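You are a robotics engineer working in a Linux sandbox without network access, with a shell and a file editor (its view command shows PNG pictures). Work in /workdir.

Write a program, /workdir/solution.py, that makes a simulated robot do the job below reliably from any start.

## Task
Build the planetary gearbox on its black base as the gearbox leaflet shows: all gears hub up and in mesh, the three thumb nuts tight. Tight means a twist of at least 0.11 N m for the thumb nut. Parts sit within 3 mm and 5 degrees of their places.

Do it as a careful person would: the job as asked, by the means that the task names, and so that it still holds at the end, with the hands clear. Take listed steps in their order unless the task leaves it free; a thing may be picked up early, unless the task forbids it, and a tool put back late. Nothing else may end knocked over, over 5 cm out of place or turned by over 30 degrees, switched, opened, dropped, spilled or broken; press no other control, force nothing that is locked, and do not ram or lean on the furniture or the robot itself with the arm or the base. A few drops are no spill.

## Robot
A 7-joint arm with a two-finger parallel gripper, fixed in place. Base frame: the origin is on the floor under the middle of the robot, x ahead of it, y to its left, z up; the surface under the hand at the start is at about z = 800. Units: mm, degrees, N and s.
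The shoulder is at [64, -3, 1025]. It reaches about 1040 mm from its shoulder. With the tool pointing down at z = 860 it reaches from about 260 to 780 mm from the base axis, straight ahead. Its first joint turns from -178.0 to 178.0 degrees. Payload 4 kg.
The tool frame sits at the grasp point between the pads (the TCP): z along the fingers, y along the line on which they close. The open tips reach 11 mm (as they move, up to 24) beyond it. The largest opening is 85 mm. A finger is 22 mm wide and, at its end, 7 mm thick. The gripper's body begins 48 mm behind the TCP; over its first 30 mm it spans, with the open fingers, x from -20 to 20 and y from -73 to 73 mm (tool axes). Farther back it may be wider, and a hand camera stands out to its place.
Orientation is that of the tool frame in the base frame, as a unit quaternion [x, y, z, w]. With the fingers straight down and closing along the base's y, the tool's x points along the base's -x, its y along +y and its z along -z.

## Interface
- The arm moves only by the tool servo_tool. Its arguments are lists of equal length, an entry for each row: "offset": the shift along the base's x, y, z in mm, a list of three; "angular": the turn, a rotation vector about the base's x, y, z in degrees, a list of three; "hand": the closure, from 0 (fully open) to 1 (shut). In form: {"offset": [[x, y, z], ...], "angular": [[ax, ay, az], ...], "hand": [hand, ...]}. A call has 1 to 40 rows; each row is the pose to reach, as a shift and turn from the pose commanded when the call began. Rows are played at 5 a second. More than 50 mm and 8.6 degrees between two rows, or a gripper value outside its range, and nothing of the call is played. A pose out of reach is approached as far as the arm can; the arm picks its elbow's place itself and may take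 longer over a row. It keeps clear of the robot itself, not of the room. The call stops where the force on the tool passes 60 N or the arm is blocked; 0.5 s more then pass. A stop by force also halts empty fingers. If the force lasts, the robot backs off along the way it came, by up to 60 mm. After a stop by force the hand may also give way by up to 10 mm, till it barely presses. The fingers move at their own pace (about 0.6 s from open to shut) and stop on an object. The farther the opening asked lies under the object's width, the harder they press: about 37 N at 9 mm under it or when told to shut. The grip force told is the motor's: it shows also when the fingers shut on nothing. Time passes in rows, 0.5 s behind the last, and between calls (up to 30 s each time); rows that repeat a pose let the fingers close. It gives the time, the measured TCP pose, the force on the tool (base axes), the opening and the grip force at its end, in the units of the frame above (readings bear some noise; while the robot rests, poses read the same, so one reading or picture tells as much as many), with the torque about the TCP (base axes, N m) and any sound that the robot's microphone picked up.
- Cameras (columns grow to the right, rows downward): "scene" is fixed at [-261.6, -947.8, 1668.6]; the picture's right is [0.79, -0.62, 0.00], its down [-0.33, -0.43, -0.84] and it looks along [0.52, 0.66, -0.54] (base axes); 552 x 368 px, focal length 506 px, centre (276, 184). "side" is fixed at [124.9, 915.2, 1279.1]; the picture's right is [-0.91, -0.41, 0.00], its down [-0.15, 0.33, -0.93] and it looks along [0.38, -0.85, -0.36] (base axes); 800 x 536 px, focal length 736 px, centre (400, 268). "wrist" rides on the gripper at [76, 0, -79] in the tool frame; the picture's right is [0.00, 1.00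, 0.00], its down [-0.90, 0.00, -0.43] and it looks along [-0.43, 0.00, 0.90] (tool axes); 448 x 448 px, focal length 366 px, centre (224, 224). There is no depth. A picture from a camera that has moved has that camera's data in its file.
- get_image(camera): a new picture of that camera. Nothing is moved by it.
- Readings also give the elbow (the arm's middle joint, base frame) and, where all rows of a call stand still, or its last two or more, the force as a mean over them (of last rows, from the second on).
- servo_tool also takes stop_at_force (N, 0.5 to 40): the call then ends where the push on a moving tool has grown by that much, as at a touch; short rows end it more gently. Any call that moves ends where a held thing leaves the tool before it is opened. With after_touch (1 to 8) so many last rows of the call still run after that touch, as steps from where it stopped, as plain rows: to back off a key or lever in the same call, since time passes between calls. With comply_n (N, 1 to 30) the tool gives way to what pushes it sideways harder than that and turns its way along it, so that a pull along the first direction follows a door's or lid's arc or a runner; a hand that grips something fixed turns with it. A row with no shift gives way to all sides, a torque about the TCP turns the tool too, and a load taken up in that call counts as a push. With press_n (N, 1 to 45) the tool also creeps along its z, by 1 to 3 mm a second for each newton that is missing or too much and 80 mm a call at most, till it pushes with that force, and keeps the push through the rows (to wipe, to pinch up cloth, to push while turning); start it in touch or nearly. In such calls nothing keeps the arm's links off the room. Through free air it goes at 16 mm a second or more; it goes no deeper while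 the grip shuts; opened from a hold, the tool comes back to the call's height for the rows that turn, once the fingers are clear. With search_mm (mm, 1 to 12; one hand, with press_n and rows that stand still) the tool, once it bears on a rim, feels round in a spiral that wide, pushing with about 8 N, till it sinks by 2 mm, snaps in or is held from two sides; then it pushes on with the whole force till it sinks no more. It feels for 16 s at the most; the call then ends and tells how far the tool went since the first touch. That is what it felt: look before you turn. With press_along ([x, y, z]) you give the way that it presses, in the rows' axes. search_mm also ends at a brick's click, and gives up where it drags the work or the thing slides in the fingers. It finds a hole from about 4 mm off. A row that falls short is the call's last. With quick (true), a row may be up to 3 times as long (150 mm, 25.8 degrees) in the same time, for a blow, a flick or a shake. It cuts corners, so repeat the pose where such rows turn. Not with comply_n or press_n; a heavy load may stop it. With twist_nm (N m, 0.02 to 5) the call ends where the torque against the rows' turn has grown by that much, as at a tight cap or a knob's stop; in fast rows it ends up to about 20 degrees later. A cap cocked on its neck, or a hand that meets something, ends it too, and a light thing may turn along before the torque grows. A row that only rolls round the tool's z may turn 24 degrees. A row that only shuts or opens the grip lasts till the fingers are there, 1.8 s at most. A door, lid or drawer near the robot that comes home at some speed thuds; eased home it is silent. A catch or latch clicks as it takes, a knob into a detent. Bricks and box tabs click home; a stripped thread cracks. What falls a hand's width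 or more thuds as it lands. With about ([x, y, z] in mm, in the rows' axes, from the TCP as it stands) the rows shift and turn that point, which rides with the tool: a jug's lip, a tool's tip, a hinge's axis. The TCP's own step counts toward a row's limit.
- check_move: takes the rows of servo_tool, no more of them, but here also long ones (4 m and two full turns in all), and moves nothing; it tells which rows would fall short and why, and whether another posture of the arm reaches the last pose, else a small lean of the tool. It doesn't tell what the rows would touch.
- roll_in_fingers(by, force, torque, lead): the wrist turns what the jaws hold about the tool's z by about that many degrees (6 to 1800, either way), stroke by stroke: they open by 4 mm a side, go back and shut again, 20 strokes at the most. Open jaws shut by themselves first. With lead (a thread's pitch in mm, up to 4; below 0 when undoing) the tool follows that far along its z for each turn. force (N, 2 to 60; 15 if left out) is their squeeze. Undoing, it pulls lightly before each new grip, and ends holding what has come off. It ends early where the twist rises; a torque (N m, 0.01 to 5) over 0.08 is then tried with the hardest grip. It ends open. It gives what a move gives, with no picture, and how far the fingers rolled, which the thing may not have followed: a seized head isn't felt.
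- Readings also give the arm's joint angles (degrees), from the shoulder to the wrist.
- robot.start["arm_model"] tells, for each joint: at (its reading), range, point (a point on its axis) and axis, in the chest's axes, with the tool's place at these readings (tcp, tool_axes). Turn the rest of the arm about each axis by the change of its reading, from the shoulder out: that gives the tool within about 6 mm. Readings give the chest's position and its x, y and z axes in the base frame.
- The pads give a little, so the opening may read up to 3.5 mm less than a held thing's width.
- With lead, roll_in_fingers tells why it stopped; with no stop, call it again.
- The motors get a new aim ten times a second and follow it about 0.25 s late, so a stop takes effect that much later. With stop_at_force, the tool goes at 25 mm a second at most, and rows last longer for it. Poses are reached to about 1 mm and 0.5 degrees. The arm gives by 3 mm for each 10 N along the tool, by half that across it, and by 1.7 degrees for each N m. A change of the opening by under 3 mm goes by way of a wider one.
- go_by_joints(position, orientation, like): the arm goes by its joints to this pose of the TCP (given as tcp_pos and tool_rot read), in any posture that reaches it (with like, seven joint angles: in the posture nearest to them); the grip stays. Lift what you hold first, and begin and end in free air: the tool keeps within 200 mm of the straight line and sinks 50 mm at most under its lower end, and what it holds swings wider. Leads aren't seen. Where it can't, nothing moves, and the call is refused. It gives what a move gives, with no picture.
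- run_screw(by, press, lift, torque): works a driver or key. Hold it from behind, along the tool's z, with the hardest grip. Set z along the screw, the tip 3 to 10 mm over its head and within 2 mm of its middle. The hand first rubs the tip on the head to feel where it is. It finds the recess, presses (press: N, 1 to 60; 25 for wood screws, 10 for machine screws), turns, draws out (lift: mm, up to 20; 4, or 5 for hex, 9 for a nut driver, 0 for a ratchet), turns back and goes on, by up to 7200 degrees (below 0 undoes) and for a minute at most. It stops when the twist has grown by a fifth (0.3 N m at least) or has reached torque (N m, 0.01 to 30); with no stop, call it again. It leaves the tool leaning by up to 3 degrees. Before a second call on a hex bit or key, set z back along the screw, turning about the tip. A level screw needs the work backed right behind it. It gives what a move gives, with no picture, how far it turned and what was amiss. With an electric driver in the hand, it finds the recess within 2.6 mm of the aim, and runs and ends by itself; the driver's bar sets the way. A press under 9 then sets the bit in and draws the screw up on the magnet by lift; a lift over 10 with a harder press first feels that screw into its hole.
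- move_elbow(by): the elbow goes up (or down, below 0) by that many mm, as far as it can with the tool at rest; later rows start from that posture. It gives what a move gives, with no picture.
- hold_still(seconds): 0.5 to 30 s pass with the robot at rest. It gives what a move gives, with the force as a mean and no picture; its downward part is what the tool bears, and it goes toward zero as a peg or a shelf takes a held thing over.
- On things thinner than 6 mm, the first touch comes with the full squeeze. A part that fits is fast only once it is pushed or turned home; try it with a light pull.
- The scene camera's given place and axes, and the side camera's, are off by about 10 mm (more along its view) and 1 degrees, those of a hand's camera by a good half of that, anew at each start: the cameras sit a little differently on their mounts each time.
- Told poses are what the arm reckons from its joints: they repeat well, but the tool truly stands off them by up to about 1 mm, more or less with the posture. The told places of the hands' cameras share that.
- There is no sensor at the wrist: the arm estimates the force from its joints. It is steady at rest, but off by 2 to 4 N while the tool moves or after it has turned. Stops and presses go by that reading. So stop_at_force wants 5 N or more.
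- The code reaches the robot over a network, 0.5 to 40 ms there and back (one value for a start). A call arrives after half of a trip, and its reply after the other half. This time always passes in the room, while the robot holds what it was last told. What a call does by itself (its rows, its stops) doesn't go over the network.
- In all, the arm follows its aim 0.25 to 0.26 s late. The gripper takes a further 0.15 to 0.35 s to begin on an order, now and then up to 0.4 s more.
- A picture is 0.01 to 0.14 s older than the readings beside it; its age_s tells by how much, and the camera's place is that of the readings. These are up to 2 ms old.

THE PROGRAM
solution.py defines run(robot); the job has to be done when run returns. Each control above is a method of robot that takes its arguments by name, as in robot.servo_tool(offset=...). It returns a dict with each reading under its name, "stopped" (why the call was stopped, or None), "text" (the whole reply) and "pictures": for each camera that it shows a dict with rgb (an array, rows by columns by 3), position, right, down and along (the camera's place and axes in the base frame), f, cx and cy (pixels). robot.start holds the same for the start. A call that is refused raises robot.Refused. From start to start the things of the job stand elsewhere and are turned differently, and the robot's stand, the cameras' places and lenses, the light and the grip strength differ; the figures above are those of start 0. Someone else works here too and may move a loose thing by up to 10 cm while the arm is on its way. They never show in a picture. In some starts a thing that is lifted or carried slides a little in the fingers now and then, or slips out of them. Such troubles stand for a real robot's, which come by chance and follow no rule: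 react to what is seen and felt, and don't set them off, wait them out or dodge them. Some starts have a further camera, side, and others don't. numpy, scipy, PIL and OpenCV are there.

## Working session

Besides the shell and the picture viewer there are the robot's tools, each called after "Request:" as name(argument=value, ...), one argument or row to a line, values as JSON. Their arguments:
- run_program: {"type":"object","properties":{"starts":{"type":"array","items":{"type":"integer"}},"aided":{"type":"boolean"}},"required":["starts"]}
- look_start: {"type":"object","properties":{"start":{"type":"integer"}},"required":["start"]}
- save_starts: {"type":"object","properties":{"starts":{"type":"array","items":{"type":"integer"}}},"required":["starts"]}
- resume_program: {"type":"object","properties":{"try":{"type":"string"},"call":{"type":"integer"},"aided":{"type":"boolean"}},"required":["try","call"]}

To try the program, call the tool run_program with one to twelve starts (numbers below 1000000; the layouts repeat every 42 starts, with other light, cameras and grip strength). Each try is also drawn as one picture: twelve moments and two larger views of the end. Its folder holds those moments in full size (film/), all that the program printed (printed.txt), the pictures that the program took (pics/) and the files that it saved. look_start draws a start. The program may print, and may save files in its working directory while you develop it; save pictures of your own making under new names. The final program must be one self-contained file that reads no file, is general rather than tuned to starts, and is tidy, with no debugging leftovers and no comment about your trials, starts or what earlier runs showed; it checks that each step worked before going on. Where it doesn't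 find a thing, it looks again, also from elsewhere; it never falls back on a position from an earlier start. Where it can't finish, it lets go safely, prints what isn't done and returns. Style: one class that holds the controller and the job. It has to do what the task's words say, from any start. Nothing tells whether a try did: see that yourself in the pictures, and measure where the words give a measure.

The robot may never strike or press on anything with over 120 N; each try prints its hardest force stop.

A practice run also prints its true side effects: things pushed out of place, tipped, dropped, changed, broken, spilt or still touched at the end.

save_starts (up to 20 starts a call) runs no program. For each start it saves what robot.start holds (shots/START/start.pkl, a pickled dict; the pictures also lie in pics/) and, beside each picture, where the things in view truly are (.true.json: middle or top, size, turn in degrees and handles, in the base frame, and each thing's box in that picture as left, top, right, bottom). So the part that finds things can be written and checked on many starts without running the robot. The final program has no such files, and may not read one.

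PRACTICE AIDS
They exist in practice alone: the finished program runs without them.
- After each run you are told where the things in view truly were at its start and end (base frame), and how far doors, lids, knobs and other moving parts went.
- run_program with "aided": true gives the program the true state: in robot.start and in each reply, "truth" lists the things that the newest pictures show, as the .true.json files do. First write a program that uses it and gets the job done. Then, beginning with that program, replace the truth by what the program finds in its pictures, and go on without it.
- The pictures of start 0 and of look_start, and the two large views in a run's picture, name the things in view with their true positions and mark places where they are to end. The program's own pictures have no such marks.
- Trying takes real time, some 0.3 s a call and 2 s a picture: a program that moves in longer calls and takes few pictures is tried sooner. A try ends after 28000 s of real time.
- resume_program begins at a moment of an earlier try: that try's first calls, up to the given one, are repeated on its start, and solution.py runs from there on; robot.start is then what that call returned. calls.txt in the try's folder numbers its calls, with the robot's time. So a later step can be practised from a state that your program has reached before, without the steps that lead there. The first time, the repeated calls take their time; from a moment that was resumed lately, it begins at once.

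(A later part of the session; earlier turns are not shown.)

Request:
run_program(
  starts=[1,2,3,5,11,26,33,40,41],
  aided=true,
)

```text
start 1: the program ran to its end; ended at 1039 s after 638 calls; force stops 0; side effects: none; picture: runs/012_start1/film.png
truly, at the start (base frame, mm): planet pin middle [590.0, 391.0, 815.0], turned 144.0 degrees; planet gear middle [352.0, 249.0, 810.0], turned 4.0 degrees; planet pin middle [561.0, 318.0, 804.0], turned -89.0 degrees; planet gear middle [389.0, 305.0, 810.0], turned -37.0 degrees; planet pin middle [336.0, 105.0, 815.0], turned -141.0 degrees; planet gear middle [451.0, 499.0, 818.0], turned 87.0 degrees; sun gear middle [612.0, 198.0, 810.0], turned 93.0 degrees; ring gear middle [408.0, 0.0, 842.0], turned 115.0 degrees; bearing bridge middle [406.0, -184.0, 815.0], turned -103.0 degrees; thumb nut middle [612.0, 305.0, 807.0], turned -91.0 degrees; thumb nut middle [530.0, -24.0, 815.0], turned -70.0 degrees; thumb nut middle [390.0, 152.0, 807.0], turned -142.0 degrees; gearbox base middle [520.0, 205.0, 860.0], turned -90.0 degrees; ring board middle [508.0, -50.0, 804.0], turned -83.0 degrees; gear board middle [490.0, 425.0, 809.0], turned -90.0 degrees
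truly, at the end (base frame, mm): planet pin middle [525.0, 184.0, 871.0], turned 69.0 degrees; planet gear middle [489.0, 205.0, 876.0], turned -31.0 degrees; planet pin middle [489.0, 205.0, 871.0], turned -137.0 degrees; planet gear middle [524.0, 184.0, 876.0], turned -123.0 degrees; planet pin middle [525.0, 226.0, 871.0], turned -126.0 degrees; planet gear middle [524.0, 225.0, 876.0], turned 88.0 degrees; sun gear middle [513.0, 205.0, 876.0], turned 167.0 degrees; ring gear middle [513.0, 204.0, 900.0], turned 144.0 degrees; bearing bridge middle [527.0, 205.0, 916.0], turned -90.0 degrees; thumb nut middle [485.0, 253.0, 926.0], turned -168.0 degrees; thumb nut middle [568.0, 205.0, 926.0], turned -113.0 degrees; thumb nut middle [485.0, 157.0, 926.0], turned 116.0 degrees; ring board middle [508.0, -50.0, 804.0], turned -83.0 degrees; gearbox base middle [520.0, 205.0, 860.0], turned -90.0 degrees
truly, parts that move: vise handle turns from 0 (shut) to 360 (open) degrees: 0 at the start, 0 to 0 on the way, 0 at the end
The gearbox is built and its three thumb nuts are tight.
fitted 12 real 1469 cpu 63 MB 288

start 2: the program ran to its end; ended at 899 s after 522 calls; force stops 0; side effects: none; picture: runs/012_start2/film.png
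truly, at the start (base frame, mm): planet pin middle [573.0, 104.0, 815.0], turned 158.0 degrees; planet gear middle [507.0, 85.0, 810.0], turned -29.0 degrees; planet pin middle [761.0, -40.0, 815.0], turned 120.0 degrees; planet gear middle [507.0, 32.0, 810.0], turned -15.0 degrees; planet pin middle [486.0, -27.0, 815.0], turned -31.0 degrees; planet gear middle [702.0, 306.0, 810.0], turned 162.0 degrees; sun gear middle [577.0, 150.0, 815.0], turned -86.0 degrees; ring gear middle [521.0, -217.0, 839.0], turned -125.0 degrees; bearing bridge middle [553.0, -419.0, 817.0], turned -40.0 degrees; thumb nut middle [764.0, -200.0, 807.0], turned -42.0 degrees; thumb nut middle [734.0, -317.0, 810.0], turned 99.0 degrees; thumb nut middle [819.0, -219.0, 807.0], turned -156.0 degrees
truly, at the end (base frame, mm): planet pin middle [675.0, -116.0, 871.0], turned 113.0 degrees; planet gear middle [675.0, -116.0, 876.0], turned 83.0 degrees; planet pin middle [639.0, -95.0, 871.0], turned -93.0 degrees; planet gear middle [675.0, -75.0, 876.0], turned 24.0 degrees; planet pin middle [675.0, -74.0, 871.0], turned 15.0 degrees; planet gear middle [639.0, -95.0, 876.0], turned 146.0 degrees; sun gear middle [663.0, -95.0, 876.0], turned -69.0 degrees; ring gear middle [663.0, -95.0, 900.0], turned -117.0 degrees; bearing bridge middle [657.0, -83.0, 916.0], turned 30.0 degrees; thumb nut middle [718.0, -95.0, 926.0], turned -86.0 degrees; thumb nut middle [636.0, -143.0, 926.0], turned -41.0 degrees; thumb nut middle [635.0, -47.0, 926.0], turned 133.0 degrees; gearbox base middle [670.0, -95.0, 860.0], turned -90.0 degrees; gear board middle [640.0, 125.0, 809.0], turned -90.0 degrees
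truly, parts that move: vise handle turns from 0 (shut) to 360 (open) degrees: 0 at the start, 0 to 0 on the way, 0 at the end
The gearbox is built and its three thumb nuts are tight.
fitted 12 real 1316 cpu 80 MB 262

start 3: the program ran to its end; ended at 736 s after 438 calls; force stops 0; side effects: none; picture: runs/012_start3/film.png
truly, at the start (base frame, mm): planet pin middle [581.0, 186.0, 815.0], turned 66.0 degrees; planet gear middle [430.0, 392.0, 810.0], turned -21.0 degrees; planet pin middle [620.0, 45.0, 815.0], turned 104.0 degrees; planet gear middle [389.0, 69.0, 810.0], turned 15.0 degrees; planet pin middle [616.0, 290.0, 815.0], turned -164.0 degrees; planet gear middle [602.0, -98.0, 810.0], turned 47.0 degrees; sun gear middle [545.0, 406.0, 810.0], turned 108.0 degrees; ring gear middle [397.0, -140.0, 842.0], turned 15.0 degrees; bearing bridge middle [535.0, -335.0, 817.0], turned -74.0 degrees; thumb nut middle [569.0, -168.0, 815.0], turned -73.0 degrees; thumb nut middle [358.0, -281.0, 807.0], turned 19.0 degrees; thumb nut middle [692.0, -218.0, 807.0], turned -52.0 degrees; gearbox base middle [520.0, 5.0, 860.0], turned -90.0 degrees; ring board middle [480.0, -235.0, 804.0], turned -90.0 degrees; gear board middle [490.0, 225.0, 809.0], turned -90.0 degrees; gearbox leaflet middle [758.0, 207.0, 933.0], turned -95.0 degrees
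truly, at the end (base frame, mm): planet pin middle [525.0, -16.0, 871.0], turned -11.0 degrees; planet gear middle [525.0, -16.0, 876.0], turned 66.0 degrees; planet pin middle [489.0, 5.0, 871.0], turned -56.0 degrees; planet gear middle [525.0, 26.0, 876.0], turned 36.0 degrees; planet pin middle [525.0, 26.0, 871.0], turned -154.0 degrees; planet gear middle [489.0, 5.0, 876.0], turned 68.0 degrees; sun gear middle [513.0, 5.0, 876.0], turned 98.0 degrees; ring gear middle [513.0, 5.0, 900.0], turned 37.0 degrees; bearing bridge middle [526.0, 5.0, 916.0], turned -90.0 degrees; thumb nut middle [485.0, -43.0, 926.0], turned -113.0 degrees; thumb nut middle [568.0, 5.0, 926.0], turned -15.0 degrees; thumb nut middle [485.0, 53.0, 926.0], turned -68.0 degrees; gearbox base middle [520.0, 5.0, 860.0], turned -90.0 degrees; gear board middle [490.0, 225.0, 809.0], turned -90.0 degrees; ring board middle [480.0, -235.0, 804.0], turned -90.0 degrees
truly, parts that move: vise release button slides from 0 (shut) to 6 (open) mm: -0 at the start, -0 to -0 on the way, -0 at the end; vise handle turns from 0 (shut) to 360 (open) degrees: 0 at the start, 0 to 0 on the way, 0 at the end
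The gearbox is built and its three thumb nuts are tight.
fitted 12 real 1212 cpu 77 MB 284

start 5: the program ran to its end; ended at 834 s after 508 calls; force stops 0; side effects: none; picture: runs/012_start5/film.png
truly, at the start (base frame, mm): planet pin middle [431.0, 520.0, 815.0], turned 39.0 degrees; planet gear middle [318.0, 565.0, 818.0], turned -9.0 degrees; planet pin middle [491.0, 377.0, 815.0], turned 10.0 degrees; planet gear middle [469.0, 643.0, 810.0], turned 165.0 degrees; planet pin middle [237.0, 421.0, 815.0], turned -4.0 degrees; planet gear middle [473.0, 283.0, 810.0], turned -75.0 degrees; sun gear middle [201.0, 473.0, 810.0], turned 116.0 degrees; ring gear middle [230.0, 232.0, 839.0], turned 19.0 degrees; bearing bridge middle [269.0, -7.0, 817.0], turned -32.0 degrees; thumb nut middle [472.0, 346.0, 807.0], turned 95.0 degrees; thumb nut middle [382.0, 40.0, 815.0], turned -154.0 degrees; thumb nut middle [473.0, 179.0, 807.0], turned 76.0 degrees; gearbox base middle [370.0, 355.0, 860.0], turned -90.0 degrees; gear board middle [344.0, 616.0, 809.0], turned -91.0 degrees; ring board middle [324.0, 109.0, 804.0], turned -93.0 degrees
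truly, at the end (base frame, mm): planet pin middle [375.0, 334.0, 871.0], turned 100.0 degrees; planet gear middle [375.0, 376.0, 876.0], turned -26.0 degrees; planet pin middle [339.0, 355.0, 871.0], turned -45.0 degrees; planet gear middle [339.0, 355.0, 876.0], turned 123.0 degrees; planet pin middle [375.0, 376.0, 871.0], turned -33.0 degrees; sun gear middle [363.0, 355.0, 876.0], turned 73.0 degrees; ring gear middle [363.0, 355.0, 900.0], turned 6.0 degrees; bearing bridge middle [356.0, 367.0, 916.0], turned 30.0 degrees; thumb nut middle [336.0, 307.0, 926.0], turned 109.0 degrees; thumb nut middle [418.0, 355.0, 926.0], turned -176.0 degrees; thumb nut middle [335.0, 403.0, 926.0], turned 42.0 degrees; ring board middle [324.0, 109.0, 804.0], turned -93.0 degrees; dowel pin middle [472.0, -229.0, 831.0], turned -90.0 degrees; dowel pin middle [472.0, -257.0, 831.0], turned -90.0 degrees; dowel pin middle [472.0, -285.0, 831.0], turned -90.0 degrees; pin rack middle [472.0, -285.0, 811.0], turned -90.0 degrees
truly, parts that move: vise handle turns from 0 (shut) to 360 (open) degrees: 0 at the start, 0 to 0 on the way, 0 at the end
The gearbox is built and its three thumb nuts are tight.
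fitted 12 real 1249 cpu 68 MB 291

start 11: the program ran to its end; ended at 1263 s after 729 calls; force stops 0; side effects: none; picture: runs/012_start11/film.png
truly, at the start (base frame, mm): planet pin middle [516.0, 339.0, 815.0], turned -120.0 degrees; planet gear middle [288.0, 379.0, 818.0], turned -74.0 degrees; planet pin middle [382.0, 213.0, 815.0], turned 80.0 degrees; planet gear middle [344.0, 459.0, 810.0], turned -90.0 degrees; planet pin middle [426.0, 393.0, 815.0], turned 13.0 degrees; planet gear middle [317.0, 223.0, 810.0], turned 93.0 degrees; sun gear middle [275.0, 493.0, 815.0], turned -176.0 degrees; ring gear middle [421.0, 116.0, 834.0], turned 11.0 degrees; bearing bridge middle [733.0, -61.0, 817.0], turned 53.0 degrees; thumb nut middle [717.0, 128.0, 811.0], turned 130.0 degrees; thumb nut middle [600.0, -104.0, 807.0], turned -70.0 degrees; thumb nut middle [565.0, 306.0, 807.0], turned 132.0 degrees; gear board middle [329.0, 364.0, 809.0], turned -45.0 degrees; gearbox base middle [505.0, 230.0, 860.0], turned -45.0 degrees
truly, at the end (base frame, mm): planet pin middle [516.0, 339.0, 815.0], turned -120.0 degrees; planet gear middle [288.0, 379.0, 818.0], turned -74.0 degrees; planet pin middle [494.0, 248.0, 871.0], turned 94.0 degrees; planet gear middle [344.0, 459.0, 810.0], turned -90.0 degrees; planet pin middle [524.0, 219.0, 871.0], turned -44.0 degrees; planet gear middle [317.0, 223.0, 810.0], turned 93.0 degrees; sun gear middle [275.0, 493.0, 815.0], turned -176.0 degrees; ring gear middle [421.0, 116.0, 834.0], turned 11.0 degrees; bearing bridge middle [733.0, -61.0, 817.0], turned 53.0 degrees; thumb nut middle [717.0, 128.0, 811.0], turned 130.0 degrees; thumb nut middle [600.0, -104.0, 807.0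], turned -70.0 degrees; thumb nut middle [565.0, 306.0, 807.0], turned 132.0 degrees; gearbox base middle [505.0, 230.0, 860.0], turned -45.0 degrees; ring board middle [680.0, 10.0, 804.0], turned -47.0 degrees
truly, parts that move: vise handle turns from 0 (shut) to 360 (open) degrees: 0 at the start, 0 to 0 on the way, 0 at the end
Not finished: the planet pin could not be taken and fitted. Still to fit: 1 x planet pin, 1 x sun gear, 3 x planet gear, 1 x ring gear, 1 x bearing bridge, 3 x thumb nut.
fitted 2 real 1526 cpu 221 MB 293

start 26: the program ran to its end; ended at 1638 s after 1066 calls; force stops 1, the hardest at 60 N; side effects: bridge nut on the floor; picture: runs/012_start26/film.png
truly, at the start (base frame, mm): planet pin middle [463.0, -61.0, 815.0], turned 73.0 degrees; planet gear middle [647.0, 204.0, 810.0], turned 116.0 degrees; planet pin middle [404.0, 177.0, 815.0], turned 129.0 degrees; planet gear middle [414.0, 72.0, 810.0], turned -7.0 degrees; planet pin middle [635.0, 112.0, 815.0], turned -10.0 degrees; planet gear middle [607.0, -267.0, 818.0], turned -34.0 degrees; sun gear middle [409.0, 13.0, 810.0], turned 149.0 degrees; ring gear middle [439.0, -281.0, 842.0], turned -1.0 degrees; bearing bridge middle [501.0, -483.0, 817.0], turned -168.0 degrees; thumb nut middle [634.0, -456.0, 807.0], turned 71.0 degrees; thumb nut middle [445.0, -97.0, 807.0], turned -2.0 degrees; thumb nut middle [406.0, -171.0, 807.0], turned -116.0 degrees; gear board middle [556.0, 149.0, 809.0], turned -89.0 degrees
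truly, at the end (base frame, mm): planet pin middle [547.0, -96.0, 871.0], turned -143.0 degrees; planet gear middle [547.0, -96.0, 876.0], turned 46.0 degrees; planet pin middle [580.0, -72.0, 871.0], turned 147.0 degrees; planet gear middle [584.0, -113.0, 876.0], turned -75.0 degrees; planet pin middle [584.0, -113.0, 871.0], turned -96.0 degrees; planet gear middle [580.0, -72.0, 876.0], turned 44.0 degrees; sun gear middle [570.0, -93.0, 876.0], turned 132.0 degrees; ring gear middle [571.0, -93.0, 900.0], turned 24.0 degrees; bearing bridge middle [585.0, -92.0, 916.0], turned -85.0 degrees; thumb nut middle [-1625.0, -1721.0, 7.0], turned -95.0 degrees; thumb nut middle [625.0, -88.0, 926.0], turned 144.0 degrees; thumb nut middle [539.0, -49.0, 926.0], turned -45.0 degrees; gearbox base middle [577.0, -93.0, 860.0], turned -85.0 degrees; ring board middle [407.0, -189.0, 808.0], turned -100.0 degrees; gear board middle [556.0, 149.0, 809.0], turned -89.0 degrees
truly, parts that move: vise handle turns from 0 (shut) to 360 (open) degrees: 0 at the start, 0 to 0 on the way, 0 at the end; vise release button slides from 0 (shut) to 6 (open) mm: -0 at the start, -0 to -0 on the way, -0 at the end
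Not finished: no thumb nut was found. Still to fit: 1 x thumb nut.
fitted 11 real 2134 cpu 134 MB 296

start 33: the program ran to its end; ended at 959 s after 547 calls; force stops 0; side effects: none; picture: runs/012_start33/film.png
truly, at the start (base frame, mm): planet pin middle [490.0, 171.0, 815.0], turned 78.0 degrees; planet gear middle [689.0, 470.0, 810.0], turned 129.0 degrees; planet pin middle [676.0, 138.0, 815.0], turned -21.0 degrees; planet gear middle [525.0, 292.0, 810.0], turned 171.0 degrees; planet pin middle [716.0, 328.0, 815.0], turned -128.0 degrees; planet gear middle [530.0, 212.0, 810.0], turned -47.0 degrees; sun gear middle [752.0, 162.0, 810.0], turned -84.0 degrees; ring gear middle [625.0, -80.0, 842.0], turned -101.0 degrees; bearing bridge middle [575.0, -315.0, 817.0], turned 51.0 degrees; thumb nut middle [666.0, -161.0, 815.0], turned -173.0 degrees; thumb nut middle [736.0, -228.0, 807.0], turned -45.0 degrees; thumb nut middle [857.0, -119.0, 807.0], turned -111.0 degrees; ring board middle [599.0, -184.0, 804.0], turned -91.0 degrees
truly, at the end (base frame, mm): planet pin middle [676.0, 34.0, 871.0], turned -3.0 degrees; planet gear middle [640.0, 55.0, 876.0], turned 113.0 degrees; planet pin middle [640.0, 55.0, 871.0], turned -99.0 degrees; planet gear middle [675.0, 75.0, 876.0], turned -157.0 degrees; planet pin middle [675.0, 75.0, 871.0], turned 80.0 degrees; planet gear middle [676.0, 34.0, 876.0], turned -126.0 degrees; sun gear middle [664.0, 55.0, 876.0], turned -68.0 degrees; ring gear middle [664.0, 55.0, 900.0], turned -77.0 degrees; bearing bridge middle [657.0, 67.0, 916.0], turned 30.0 degrees; thumb nut middle [718.0, 55.0, 926.0], turned 141.0 degrees; thumb nut middle [636.0, 102.0, 926.0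], turned -75.0 degrees; thumb nut middle [636.0, 7.0, 926.0], turned -155.0 degrees; gearbox base middle [670.0, 55.0, 860.0], turned -90.0 degrees; ring board middle [599.0, -184.0, 804.0], turned -91.0 degrees
The gearbox is built and its three thumb nuts are tight.
fitted 12 real 1699 cpu 84 MB 264

start 40: the program ran to its end; ended at 832 s after 499 calls; force stops 0; side effects: none; picture: runs/012_start40/film.png
truly, at the start (base frame, mm): planet pin middle [543.0, 75.0, 823.0], turned 39.0 degrees; planet gear middle [430.0, 272.0, 810.0], turned -142.0 degrees; planet pin middle [549.0, 288.0, 823.0], turned 162.0 degrees; planet gear middle [493.0, 53.0, 816.0], turned 16.0 degrees; planet pin middle [684.0, -142.0, 815.0], turned 178.0 degrees; planet gear middle [411.0, 94.0, 810.0], turned -179.0 degrees; sun gear middle [597.0, 168.0, 815.0], turned 130.0 degrees; ring gear middle [455.0, -224.0, 841.0], turned 139.0 degrees; bearing bridge middle [517.0, -419.0, 817.0], turned 15.0 degrees; thumb nut middle [597.0, -183.0, 815.0], turned 80.0 degrees; thumb nut middle [730.0, -142.0, 807.0], turned -115.0 degrees; thumb nut middle [463.0, -102.0, 807.0], turned 34.0 degrees
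truly, at the end (base frame, mm): planet pin middle [539.0, -45.0, 871.0], turned -5.0 degrees; planet gear middle [575.0, -65.0, 876.0], turned 136.0 degrees; planet pin middle [575.0, -66.0, 871.0], turned 100.0 degrees; planet gear middle [539.0, -45.0, 876.0], turned -132.0 degrees; planet pin middle [575.0, -24.0, 871.0], turned -135.0 degrees; planet gear middle [575.0, -24.0, 876.0], turned -132.0 degrees; sun gear middle [563.0, -45.0, 876.0], turned -31.0 degrees; ring gear middle [563.0, -45.0, 900.0], turned 141.0 degrees; bearing bridge middle [556.0, -33.0, 916.0], turned 30.0 degrees; thumb nut middle [536.0, 2.0, 926.0], turned 75.0 degrees; thumb nut middle [618.0, -45.0, 926.0], turned -109.0 degrees; thumb nut middle [536.0, -93.0, 926.0], turned 99.0 degrees; gearbox base middle [570.0, -45.0, 860.0], turned -90.0 degrees; gear board middle [534.0, 177.0, 809.0], turned -93.0 degrees
truly, parts that move: vise release button slides from 0 (shut) to 6 (open) mm: -0 at the start, -0 to -0 on the way, -0 at the end
The gearbox is built and its three thumb nuts are tight.
fitted 12 real 1255 cpu 60 MB 286

start 41: the program ran to its end; ended at 852 s after 524 calls; force stops 0; side effects: none; picture: runs/012_start41/film.png
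truly, at the start (base frame, mm): planet pin middle [590.0, 216.0, 815.0], turned -172.0 degrees; planet gear middle [412.0, 169.0, 810.0], turned -141.0 degrees; planet pin middle [438.0, -69.0, 815.0], turned 112.0 degrees; planet gear middle [354.0, 150.0, 810.0], turned 163.0 degrees; planet pin middle [426.0, 324.0, 815.0], turned -86.0 degrees; planet gear middle [637.0, 24.0, 810.0], turned -98.0 degrees; sun gear middle [467.0, 355.0, 818.0], turned 73.0 degrees; ring gear middle [487.0, -194.0, 842.0], turned -167.0 degrees; bearing bridge middle [450.0, -383.0, 816.0], turned 20.0 degrees; thumb nut middle [722.0, -230.0, 807.0], turned 124.0 degrees; thumb nut middle [405.0, 68.0, 807.0], turned -149.0 degrees; thumb nut middle [588.0, -202.0, 810.0], turned -119.0 degrees; gearbox base middle [520.0, 5.0, 860.0], turned -90.0 degrees; ring board middle [480.0, -235.0, 804.0], turned -90.0 degrees
truly, at the end (base frame, mm): planet pin middle [489.0, 5.0, 871.0], turned 169.0 degrees; planet gear middle [490.0, 5.0, 876.0], turned 176.0 degrees; planet pin middle [525.0, -16.0, 871.0], turned -175.0 degrees; planet gear middle [525.0, -16.0, 876.0], turned -94.0 degrees; planet pin middle [525.0, 26.0, 871.0], turned -97.0 degrees; planet gear middle [525.0, 26.0, 876.0], turned -93.0 degrees; sun gear middle [513.0, 5.0, 876.0], turned -11.0 degrees; ring gear middle [513.0, 5.0, 900.0], turned -146.0 degrees; bearing bridge middle [507.0, 17.0, 916.0], turned 30.0 degrees; thumb nut middle [568.0, 5.0, 926.0], turned 134.0 degrees; thumb nut middle [486.0, 53.0, 926.0], turned 131.0 degrees; thumb nut middle [486.0, -43.0, 926.0], turned 53.0 degrees; gearbox base middle [520.0, 5.0, 860.0], turned -90.0 degrees; ring board middle [480.0, -235.0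, 804.0], turned -90.0 degrees; gear board middle [512.0, 244.0, 809.0], turned -90.0 degrees
truly, parts that move: vise release button slides from 0 (shut) to 6 (open) mm: -0 at the start, -0 to -0 on the way, -0 at the end; vise handle turns from 0 (shut) to 360 (open) degrees: 0 at the start, 0 to 0 on the way, 0 at the end
The gearbox is built and its three thumb nuts are tight.
fitted 12 real 1301 cpu 75 MB 285
```

```bash
cd /workdir/runs; grep -v '^   #' 012_start11/log.txt | cut -c1-170 | head -75
```

```text
@30 v11 FIND_BASE [500.64 224.47 865.2 ] tilt 0.0 spin 45.9 [ 3.14  2.75 -6.6 ] [ 0.46  0.01 -0.23]
@74 v31 SURVEY 
      ring gear [422. 114. 832.] t1 s0.86 
      bearing bridge [744. -69. 816.] t5 s0.82 
      thumb nut [ 601. -107.  808.] t9 s1.04 
      thumb nut [567. 303. 808.] t19 s0.90 
      thumb nut [719. 131. 806.] t6 s0.59 
      sun gear [269. 497. 815.] t23 s0.39 
      planet gear [289. 377. 814.] t22 s0.47 
      planet gear [319. 222. 811.] t1 s0.44 
      planet gear [346. 459. 805.] t19 s0.43 
      planet pin [391. 342. 833.] t2 s0.52 
      planet pin [384. 211. 815.] t1 s0.46
@85 v34 INSPECT False planet pin [393.14 343.11 831.76] tilt 2.37 score 0.51 was 0.52
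@91 v36 INSPECT True planet pin [382.25 212.65 814.44] tilt 0.10 score 1.06 was 1.06
@100 v38 CHECK_GRIP planet pin [ 0.02  0.18 -0.  ] [0.   0.02 0.11] 1.28
@101 v38 PICK True planet pin [382.02 212.43 814.44] pitch 0.00 roll 37.03 gap 11 w 8.10 42.00
@103 v39 CHECK_GRIP planet pin [-0.3   0.41  0.  ] [ 0.    0.07 -0.11] 1.50
@105 v39 LOWER -0.16
@105 v39 INSERT True
@108 v40 CONFIRM True planet pin 1.23
@108 v40 FIT None
@118 v43 INSPECT False planet pin [291.14 381.12 811.78] tilt 90.29 score 0.55 was 0.47
@126 v46 INSPECT False planet pin [317.88 224.42 803.65] tilt 90.00 score 0.53 was 0.44
@136 v49 INSPECT False planet pin [345.95 458.82 804.23] tilt 89.43 score 0.49 was 0.43
@178 v69 SURVEY 
      ring gear [423. 115. 833.] t1 s0.87 
      bearing bridge [744. -70. 815.] t3 s0.85 
      thumb nut [ 602. -105.  807.] t8 s1.03 
      thumb nut [565. 305. 806.] t2 s0.87 
      thumb nut [722. 131. 808.] t46 s0.61 
      sun gear [269. 493. 815.] t30 s0.45 
      planet gear [289. 377. 814.] t20 s0.46 
      planet gear [316. 224. 807.] t18 s0.43 
      planet gear [343. 457. 811.] t3 s0.41 
      planet pin [573. 408. 814.] t2 s0.66 
      planet pin [332. 688. 804.] t91 s0.53 
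      planet pin [554. 431. 815.] t1 s0.50 
      planet pin [575. 431. 804.] t90 s0.45
@186 v72 INSPECT True planet pin [574.85 405.8  814.57] tilt 1.03 score 0.71 was 0.71
@186 v72 PLAN_MOVE (None, None) (log error) 'NoneType' object has no attribute 'hold'
@186 v72 EMPTY_HAND None
@196 v75 INSPECT True planet pin [573.63 405.9  815.58] tilt 1.46 score 0.64 was 0.64
@196 v75 PLAN_MOVE (None, None) (log error) 'NoneType' object has no attribute 'hold'
@196 v75 EMPTY_HAND None
@204 v77 INSPECT True planet pin [573.77 406.1  815.29] tilt 1.64 score 0.87 was 0.87
@204 v77 PLAN_MOVE (None, None) (log error) 'NoneType' object has no attribute 'hold'
@204 v77 EMPTY_HAND None
@210 v79 INSPECT True planet pin [573.75 406.13 815.22] tilt 1.43 score 0.88 was 0.88
@210 v79 PLAN_MOVE (None, None) (log error) 'NoneType' object has no attribute 'hold'
@210 v79 EMPTY_HAND None
@218 v82 INSPECT True planet pin [574.56 405.87 815.09] tilt 0.94 score 0.63 was 0.63
@218 v82 PLAN_MOVE (None, None) (log error) 'NoneType' object has no attribute 'hold'
@218 v82 EMPTY_HAND None
@224 v84 INSPECT True planet pin [573.77 406.12 815.42] tilt 1.82 score 0.92 was 0.92
@224 v84 PLAN_MOVE (None, None) (log error) 'NoneType' object has no attribute 'hold'
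@224 v84 EMPTY_HAND None
@235 v87 INSPECT True planet pin [574.43 406.14 814.7 ] tilt 0.65 score 0.68 was 0.68
@235 v87 PLAN_MOVE (None, None) (log error) 'NoneType' object has no attribute 'hold'
@235 v87 EMPTY_HAND None
@243 v89 INSPECT True planet pin [573.99 405.57 815.48] tilt 1.68 score 0.91 was 0.91
@243 v89 PLAN_MOVE (None, None) (log error) 'NoneType' object has no attribute 'hold'
@243 v89 EMPTY_HAND None
@253 v92 INSPECT False planet pin [574.5  406.09 815.  ] tilt 1.22 score 0.55 was 0.91
@298 v112 SURVEY 
      ring gear [422. 114. 833.] t0 s0.85 
      bearing bridge [744. -70. 816.] t4 s0.82 
      thumb nut [ 602. -104.  808.] t12 s1.03 
      thumb nut [566. 305. 807.] t1 s0.89 
      thumb nut [720. 130. 806.] t157 s0.57 
      sun gear [275. 494. 815.] t23 s0.49 
      planet gear [289. 377. 814.] t21 s0.46 
      planet gear [318. 221. 809.] t3 s0.45 
      planet gear [342. 456. 806.] t19 s0.42 
      planet pin [332. 687. 804.] t91 s0.73 
```

```bash
cd /workdir/runs; grep -v '^   #' 012_start26/log.txt | cut -c1-170 | awk '/CONFIRM True bearing/{f=1} f' | head -120
```

```text
@286 v88 CONFIRM True bearing bridge 0.92
@286 v88 FIT None
@291 v90 INSPECT True thumb nut [ 406.91 -170.38  807.4 ] tilt 6.53 score 1.03 was 1.03
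@299 v91 PICK False thumb nut [ 406.74 -171.14  807.34] pitch 0.00 roll -4.83 gap 11 w 32.80 0.00
@299 v91 EMPTY_HAND None
@307 v93 INSPECT True thumb nut [445.29 -97.34 807.28] tilt 6.66 score 1.06 was 1.06
@317 v95 CHECK_GRIP thumb nut [-0.04 -0.2   0.  ] [ 0.    0.05 -0.08] 0.80
@318 v95 PICK True thumb nut [445.16 -96.26 807.22] pitch 0.00 roll 163.47 gap 11 w 22.00 27.60
@322 v96 CHECK_GRIP thumb nut [-0.46  0.8   0.01] [ 0.01  0.35 -0.05] 0.91
@328 v96 LOWER 6.53
@330 v96 START_THREAD True
@333 v97 CONFIRM True thumb nut 1.05
@333 v97 FIT None
@344 v100 INSPECT False thumb nut [ 406.04 -166.31  811.89] tilt 89.36 score 0.02 was 1.03
@384 v120 SURVEY 
      thumb nut [ 477. -166.  808.] t4 s1.08 
      thumb nut [ 636. -456.  805.] t3 s1.04
@391 v122 INSPECT True thumb nut [ 475.76 -166.74  807.42] tilt 6.42 score 1.06 was 1.06
@398 v124 CHECK_GRIP thumb nut [-0.29  0.08  0.  ] [0.01 0.04 0.03] 0.69
@399 v124 PICK True thumb nut [ 475.77 -166.25  807.35] pitch 0.00 roll -112.03 gap 11 w 21.10 28.00
@403 v125 CHECK_GRIP thumb nut [-0.29  0.42  0.01] [0.01 0.36 0.12] 0.93
@409 v125 LOWER 6.76
@411 v125 START_THREAD True
@414 v126 CONFIRM True thumb nut 0.99
@414 v126 FIT None
@423 v128 INSPECT True thumb nut [ 635.72 -455.3   807.72] tilt 179.01 score 0.95 was 0.95
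@423 v128 PLAN_MOVE [ 560.43 -310.59  835.95] tilt 150.0 spin 14.8 part [ 552.2  -312.76  821.08] tilt 90.0 spin 180.0
@428 v129 PICK False thumb nut [ 635.72 -455.3   807.72] pitch 120.00 roll 56.45 gap 11 w 36.70 0.70
@428 v129 EMPTY_HAND None
@437 v131 INSPECT True thumb nut [ 635.64 -455.39  807.34] tilt 179.92 score 0.99 was 0.99
@437 v131 PLAN_MOVE [ 559.72 -308.49  835.95] tilt 150.0 spin 22.8 part [ 551.87 -311.79  821.08] tilt 90.0 spin 180.0
@444 v133 CHECK_GRIP thumb nut [-0.43  0.55  0.06] [-0.   -0.55  0.94] 0.89
@445 v133 PICK True thumb nut [ 635.77 -455.88  807.34] pitch 120.00 roll 27.34 gap 11 w 22.00 27.70
@447 v134 CHECK_GRIP thumb nut [ 1.   -0.12  0.01] [ 0.   -0.04 -1.37] 0.96
@449 v134 LOWER -1.97
@451 v134 SET_DOWN True
@458 v136 INSPECT True thumb nut [ 544.37 -313.31  819.12] tilt 87.42 score 0.86 was 0.86
@458 v136 PLAN_MOVE [ 546.73 -327.28  835.95] tilt 150.0 spin -82.8 part [ 545.14 -314.62  809.84] tilt 0.0 spin -100.0
@467 v138 CHECK_GRIP thumb nut [ 0.05  0.37 -0.02] [ 0.01  0.36 -0.59] 0.71
@468 v138 PICK True thumb nut [ 544.88 -313.86  819.11] pitch 30.00 roll 84.37 gap 11 w 22.00 28.20
@472 v139 CHECK_GRIP thumb nut [ 0.86 -0.5  -0.04] [-0.02  0.83  0.72] 0.71
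@474 v139 LOWER -1.43
@476 v139 SET_DOWN True
@481 v141 INSPECT True thumb nut [ 545.03 -315.18  814.99] tilt 1.62 score 1.09 was 1.09
@488 v143 CHECK_GRIP thumb nut [-0.12  0.26 -0.  ] [ 0.   -0.41 -0.13] 0.93
@489 v143 PICK True thumb nut [ 545.22 -315.22  814.96] pitch 0.00 roll 13.34 gap 11 w 22.00 28.20
@491 v144 CHECK_GRIP thumb nut [-0.16  0.24  0.  ] [0.   0.1  0.08] 0.89
@496 v144 LOWER -0.23
@498 v144 START_THREAD True
@507 v147 CONFIRM False thumb nut 0.04
@507 v147 EMPTY_HAND None
@549 v167 SURVEY 
      thumb nut [427. -65. 807.] t6 s1.07
@555 v169 INSPECT True thumb nut [426.68 -64.09 807.15] tilt 5.50 score 1.07 was 1.07
@562 v171 CHECK_GRIP thumb nut [0.14 0.5  0.  ] [0.   0.4  0.16] 0.83
@563 v171 PICK True thumb nut [426.37 -63.37 807.09] pitch 0.00 roll -55.57 gap 11 w 21.60 27.80
@567 v172 CHECK_GRIP thumb nut [-0.05 -0.3   0.  ] [0.   0.44 0.  ] 0.88
@573 v172 LOWER 3.80
@575 v172 START_THREAD True
@584 v175 CONFIRM False thumb nut 0.02
@584 v175 EMPTY_HAND None
@626 v195 SURVEY 
      thumb nut [ 446. -134.  808.] t179 s1.01
@632 v197 INSPECT True thumb nut [ 446.08 -133.12  807.3 ] tilt 179.24 score 1.00 was 1.00
@632 v197 PLAN_MOVE [ 534.68 -314.46  837.04] tilt 160.0 spin -27.0 part [ 535.14 -314.69  823.29] tilt 180.0 spin 65.9
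@639 v199 CHECK_GRIP thumb nut [-0.43 -0.21 -0.  ] [ 0.01  0.08 -1.13] 0.80
@640 v199 PICK True thumb nut [ 446.18 -133.04  807.28] pitch 160.00 roll -64.77 gap 11 w 22.00 28.00
@642 v200 CHECK_GRIP thumb nut [0.08 0.79 0.02] [ 0.02  0.31 -1.63] 0.87
@644 v200 LOWER -0.49
@646 v200 SET_DOWN True
@651 v202 INSPECT True thumb nut [ 536.06 -314.69  815.28] tilt 179.87 score 1.00 was 1.00
@651 v202 PLAN_MOVE [ 537.28 -330.36  835.95] tilt 150.0 spin -82.2 part [ 536.13 -321.92  821.08] tilt 90.0 spin -40.0
@658 v204 CHECK_GRIP thumb nut [0.29 0.17 0.06] [-0.   -0.53 -0.13] 0.95
@659 v204 PICK True thumb nut [ 535.42 -314.32  815.29] pitch 120.00 roll -126.94 gap 11 w 21.60 27.00
@661 v205 CHECK_GRIP thumb nut [-0.11 -0.09  0.  ] [-0.    0.01 -0.57] 0.89
@663 v205 LOWER -1.69
@665 v205 SET_DOWN True
@674 v208 INSPECT True thumb nut [ 532.23 -315.82  819.16] tilt 89.93 score 0.78 was 0.78
@674 v208 PLAN_MOVE [ 527.8  -309.53  836.92] tilt 160.0 spin -35.1 part [ 541.11 -318.89  819.69] tilt 90.0 spin 69.8
@683 v210 CHECK_GRIP thumb nut [ 0.33  0.   -0.08] [ 0.    0.66 -0.04] 0.81
@684 v210 PICK True thumb nut [ 532.31 -315.6   819.15] pitch 70.00 roll -56.28 gap 11 w 21.60 27.60
@688 v211 CHECK_GRIP thumb nut [-0.53  0.37 -0.06] [ 0.    0.52 -0.99] 0.77
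@690 v211 LOWER -0.65
@692 v211 SET_DOWN True
@701 v214 INSPECT False thumb nut [ 528.39 -321.06  816.74] tilt 20.42 score 0.54 was 2.00
@745 v234 SURVEY 
      thumb nut [ 529. -323.  819.] t92 s0.70
@755 v237 INSPECT True thumb nut [ 528.87 -323.14  818.9 ] tilt 91.14 score 0.73 was 0.73
@755 v237 PLAN_MOVE [ 528.96 -311.76  839.83] tilt 160.0 spin -25.4 part [ 541.73 -317.82  819.69] tilt 90.0 spin 20.0
@762 v239 CHECK_GRIP thumb nut [ 0.05  0.57 -0.06] [-0.    0.5  -0.16] 0.85
@763 v239 PICK True thumb nut [ 528.73 -323.54  818.87] pitch 70.00 roll -1.87 gap 11 w 22.00 27.40
@767 v240 CHECK_GRIP thumb nut [-0.3  -0.19  0.  ] [-0.    0.02  0.24] 0.82
@769 v240 LOWER -1.10
@771 v240 SET_DOWN True
@781 v243 INSPECT False thumb nut [ 540.09 -309.43  817.47] tilt 18.63 score 0.28 was 2.00
@824 v263 SURVEY 
      thumb nut [ 543. -302.  815.] t30 s0.76
@835 v266 INSPECT True thumb nut [ 541.35 -301.7   818.69] tilt 90.46 score 0.73 was 0.73
@835 v266 PLAN_MOVE [ 533.94 -311.77  839.83] tilt 160.0 spin -24.9 part [ 546.76 -317.73  819.69] tilt 90.0 spin 0.0
@842 v268 CHECK_GRIP thumb nut [ 0.16  0.57 -0.08] [0.   0.68 0.3 ] 0.87
@843 v268 PICK True thumb nut [ 541.33 -301.85  818.69] pitch 70.00 roll 8.22 gap 11 w 21.60 28.20
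@847 v269 CHECK_GRIP thumb nut [ 0.48 -0.09 -0.01] [-0.    0.17 -0.31] 0.81
@849 v269 LOWER -0.87
@851 v269 SET_DOWN True
@858 v271 INSPECT True thumb nut [ 538.71 -316.97  818.98] tilt 88.94 score 0.87 was 0.87
@858 v271 PLAN_MOVE [ 543.21 -332.91  835.95] tilt 150.0 spin -80.5 part [ 540.14 -314.65  811.08] tilt 0.0 spin -40.0
@862 v272 PICK False thumb nut [ 538.71 -316.97  818.98] pitch 30.00 roll 2.44 gap 6 w 27.90 0.30
@862 v272 EMPTY_HAND None
@874 v275 INSPECT False thumb nut [ 532.48 -313.38  819.78] tilt 89.38 score 0.02 was 0.87
@917 v295 SURVEY 
      thumb nut [625. -88. 936.] t160 s0.54
@927 v298 INSPECT False thumb nut [624.57 -87.17 937.94] tilt 155.28 score 0.37 was 0.54
@972 v318 SURVEY
@1015 v338 SURVEY 
      thumb nut [626. -89. 937.] t149 s0.39
@1022 v341 INSPECT False thumb nut [625.44 -87.86 937.63] tilt 2.88 score 0.33 was 0.39
@1065 v361 SURVEY
```

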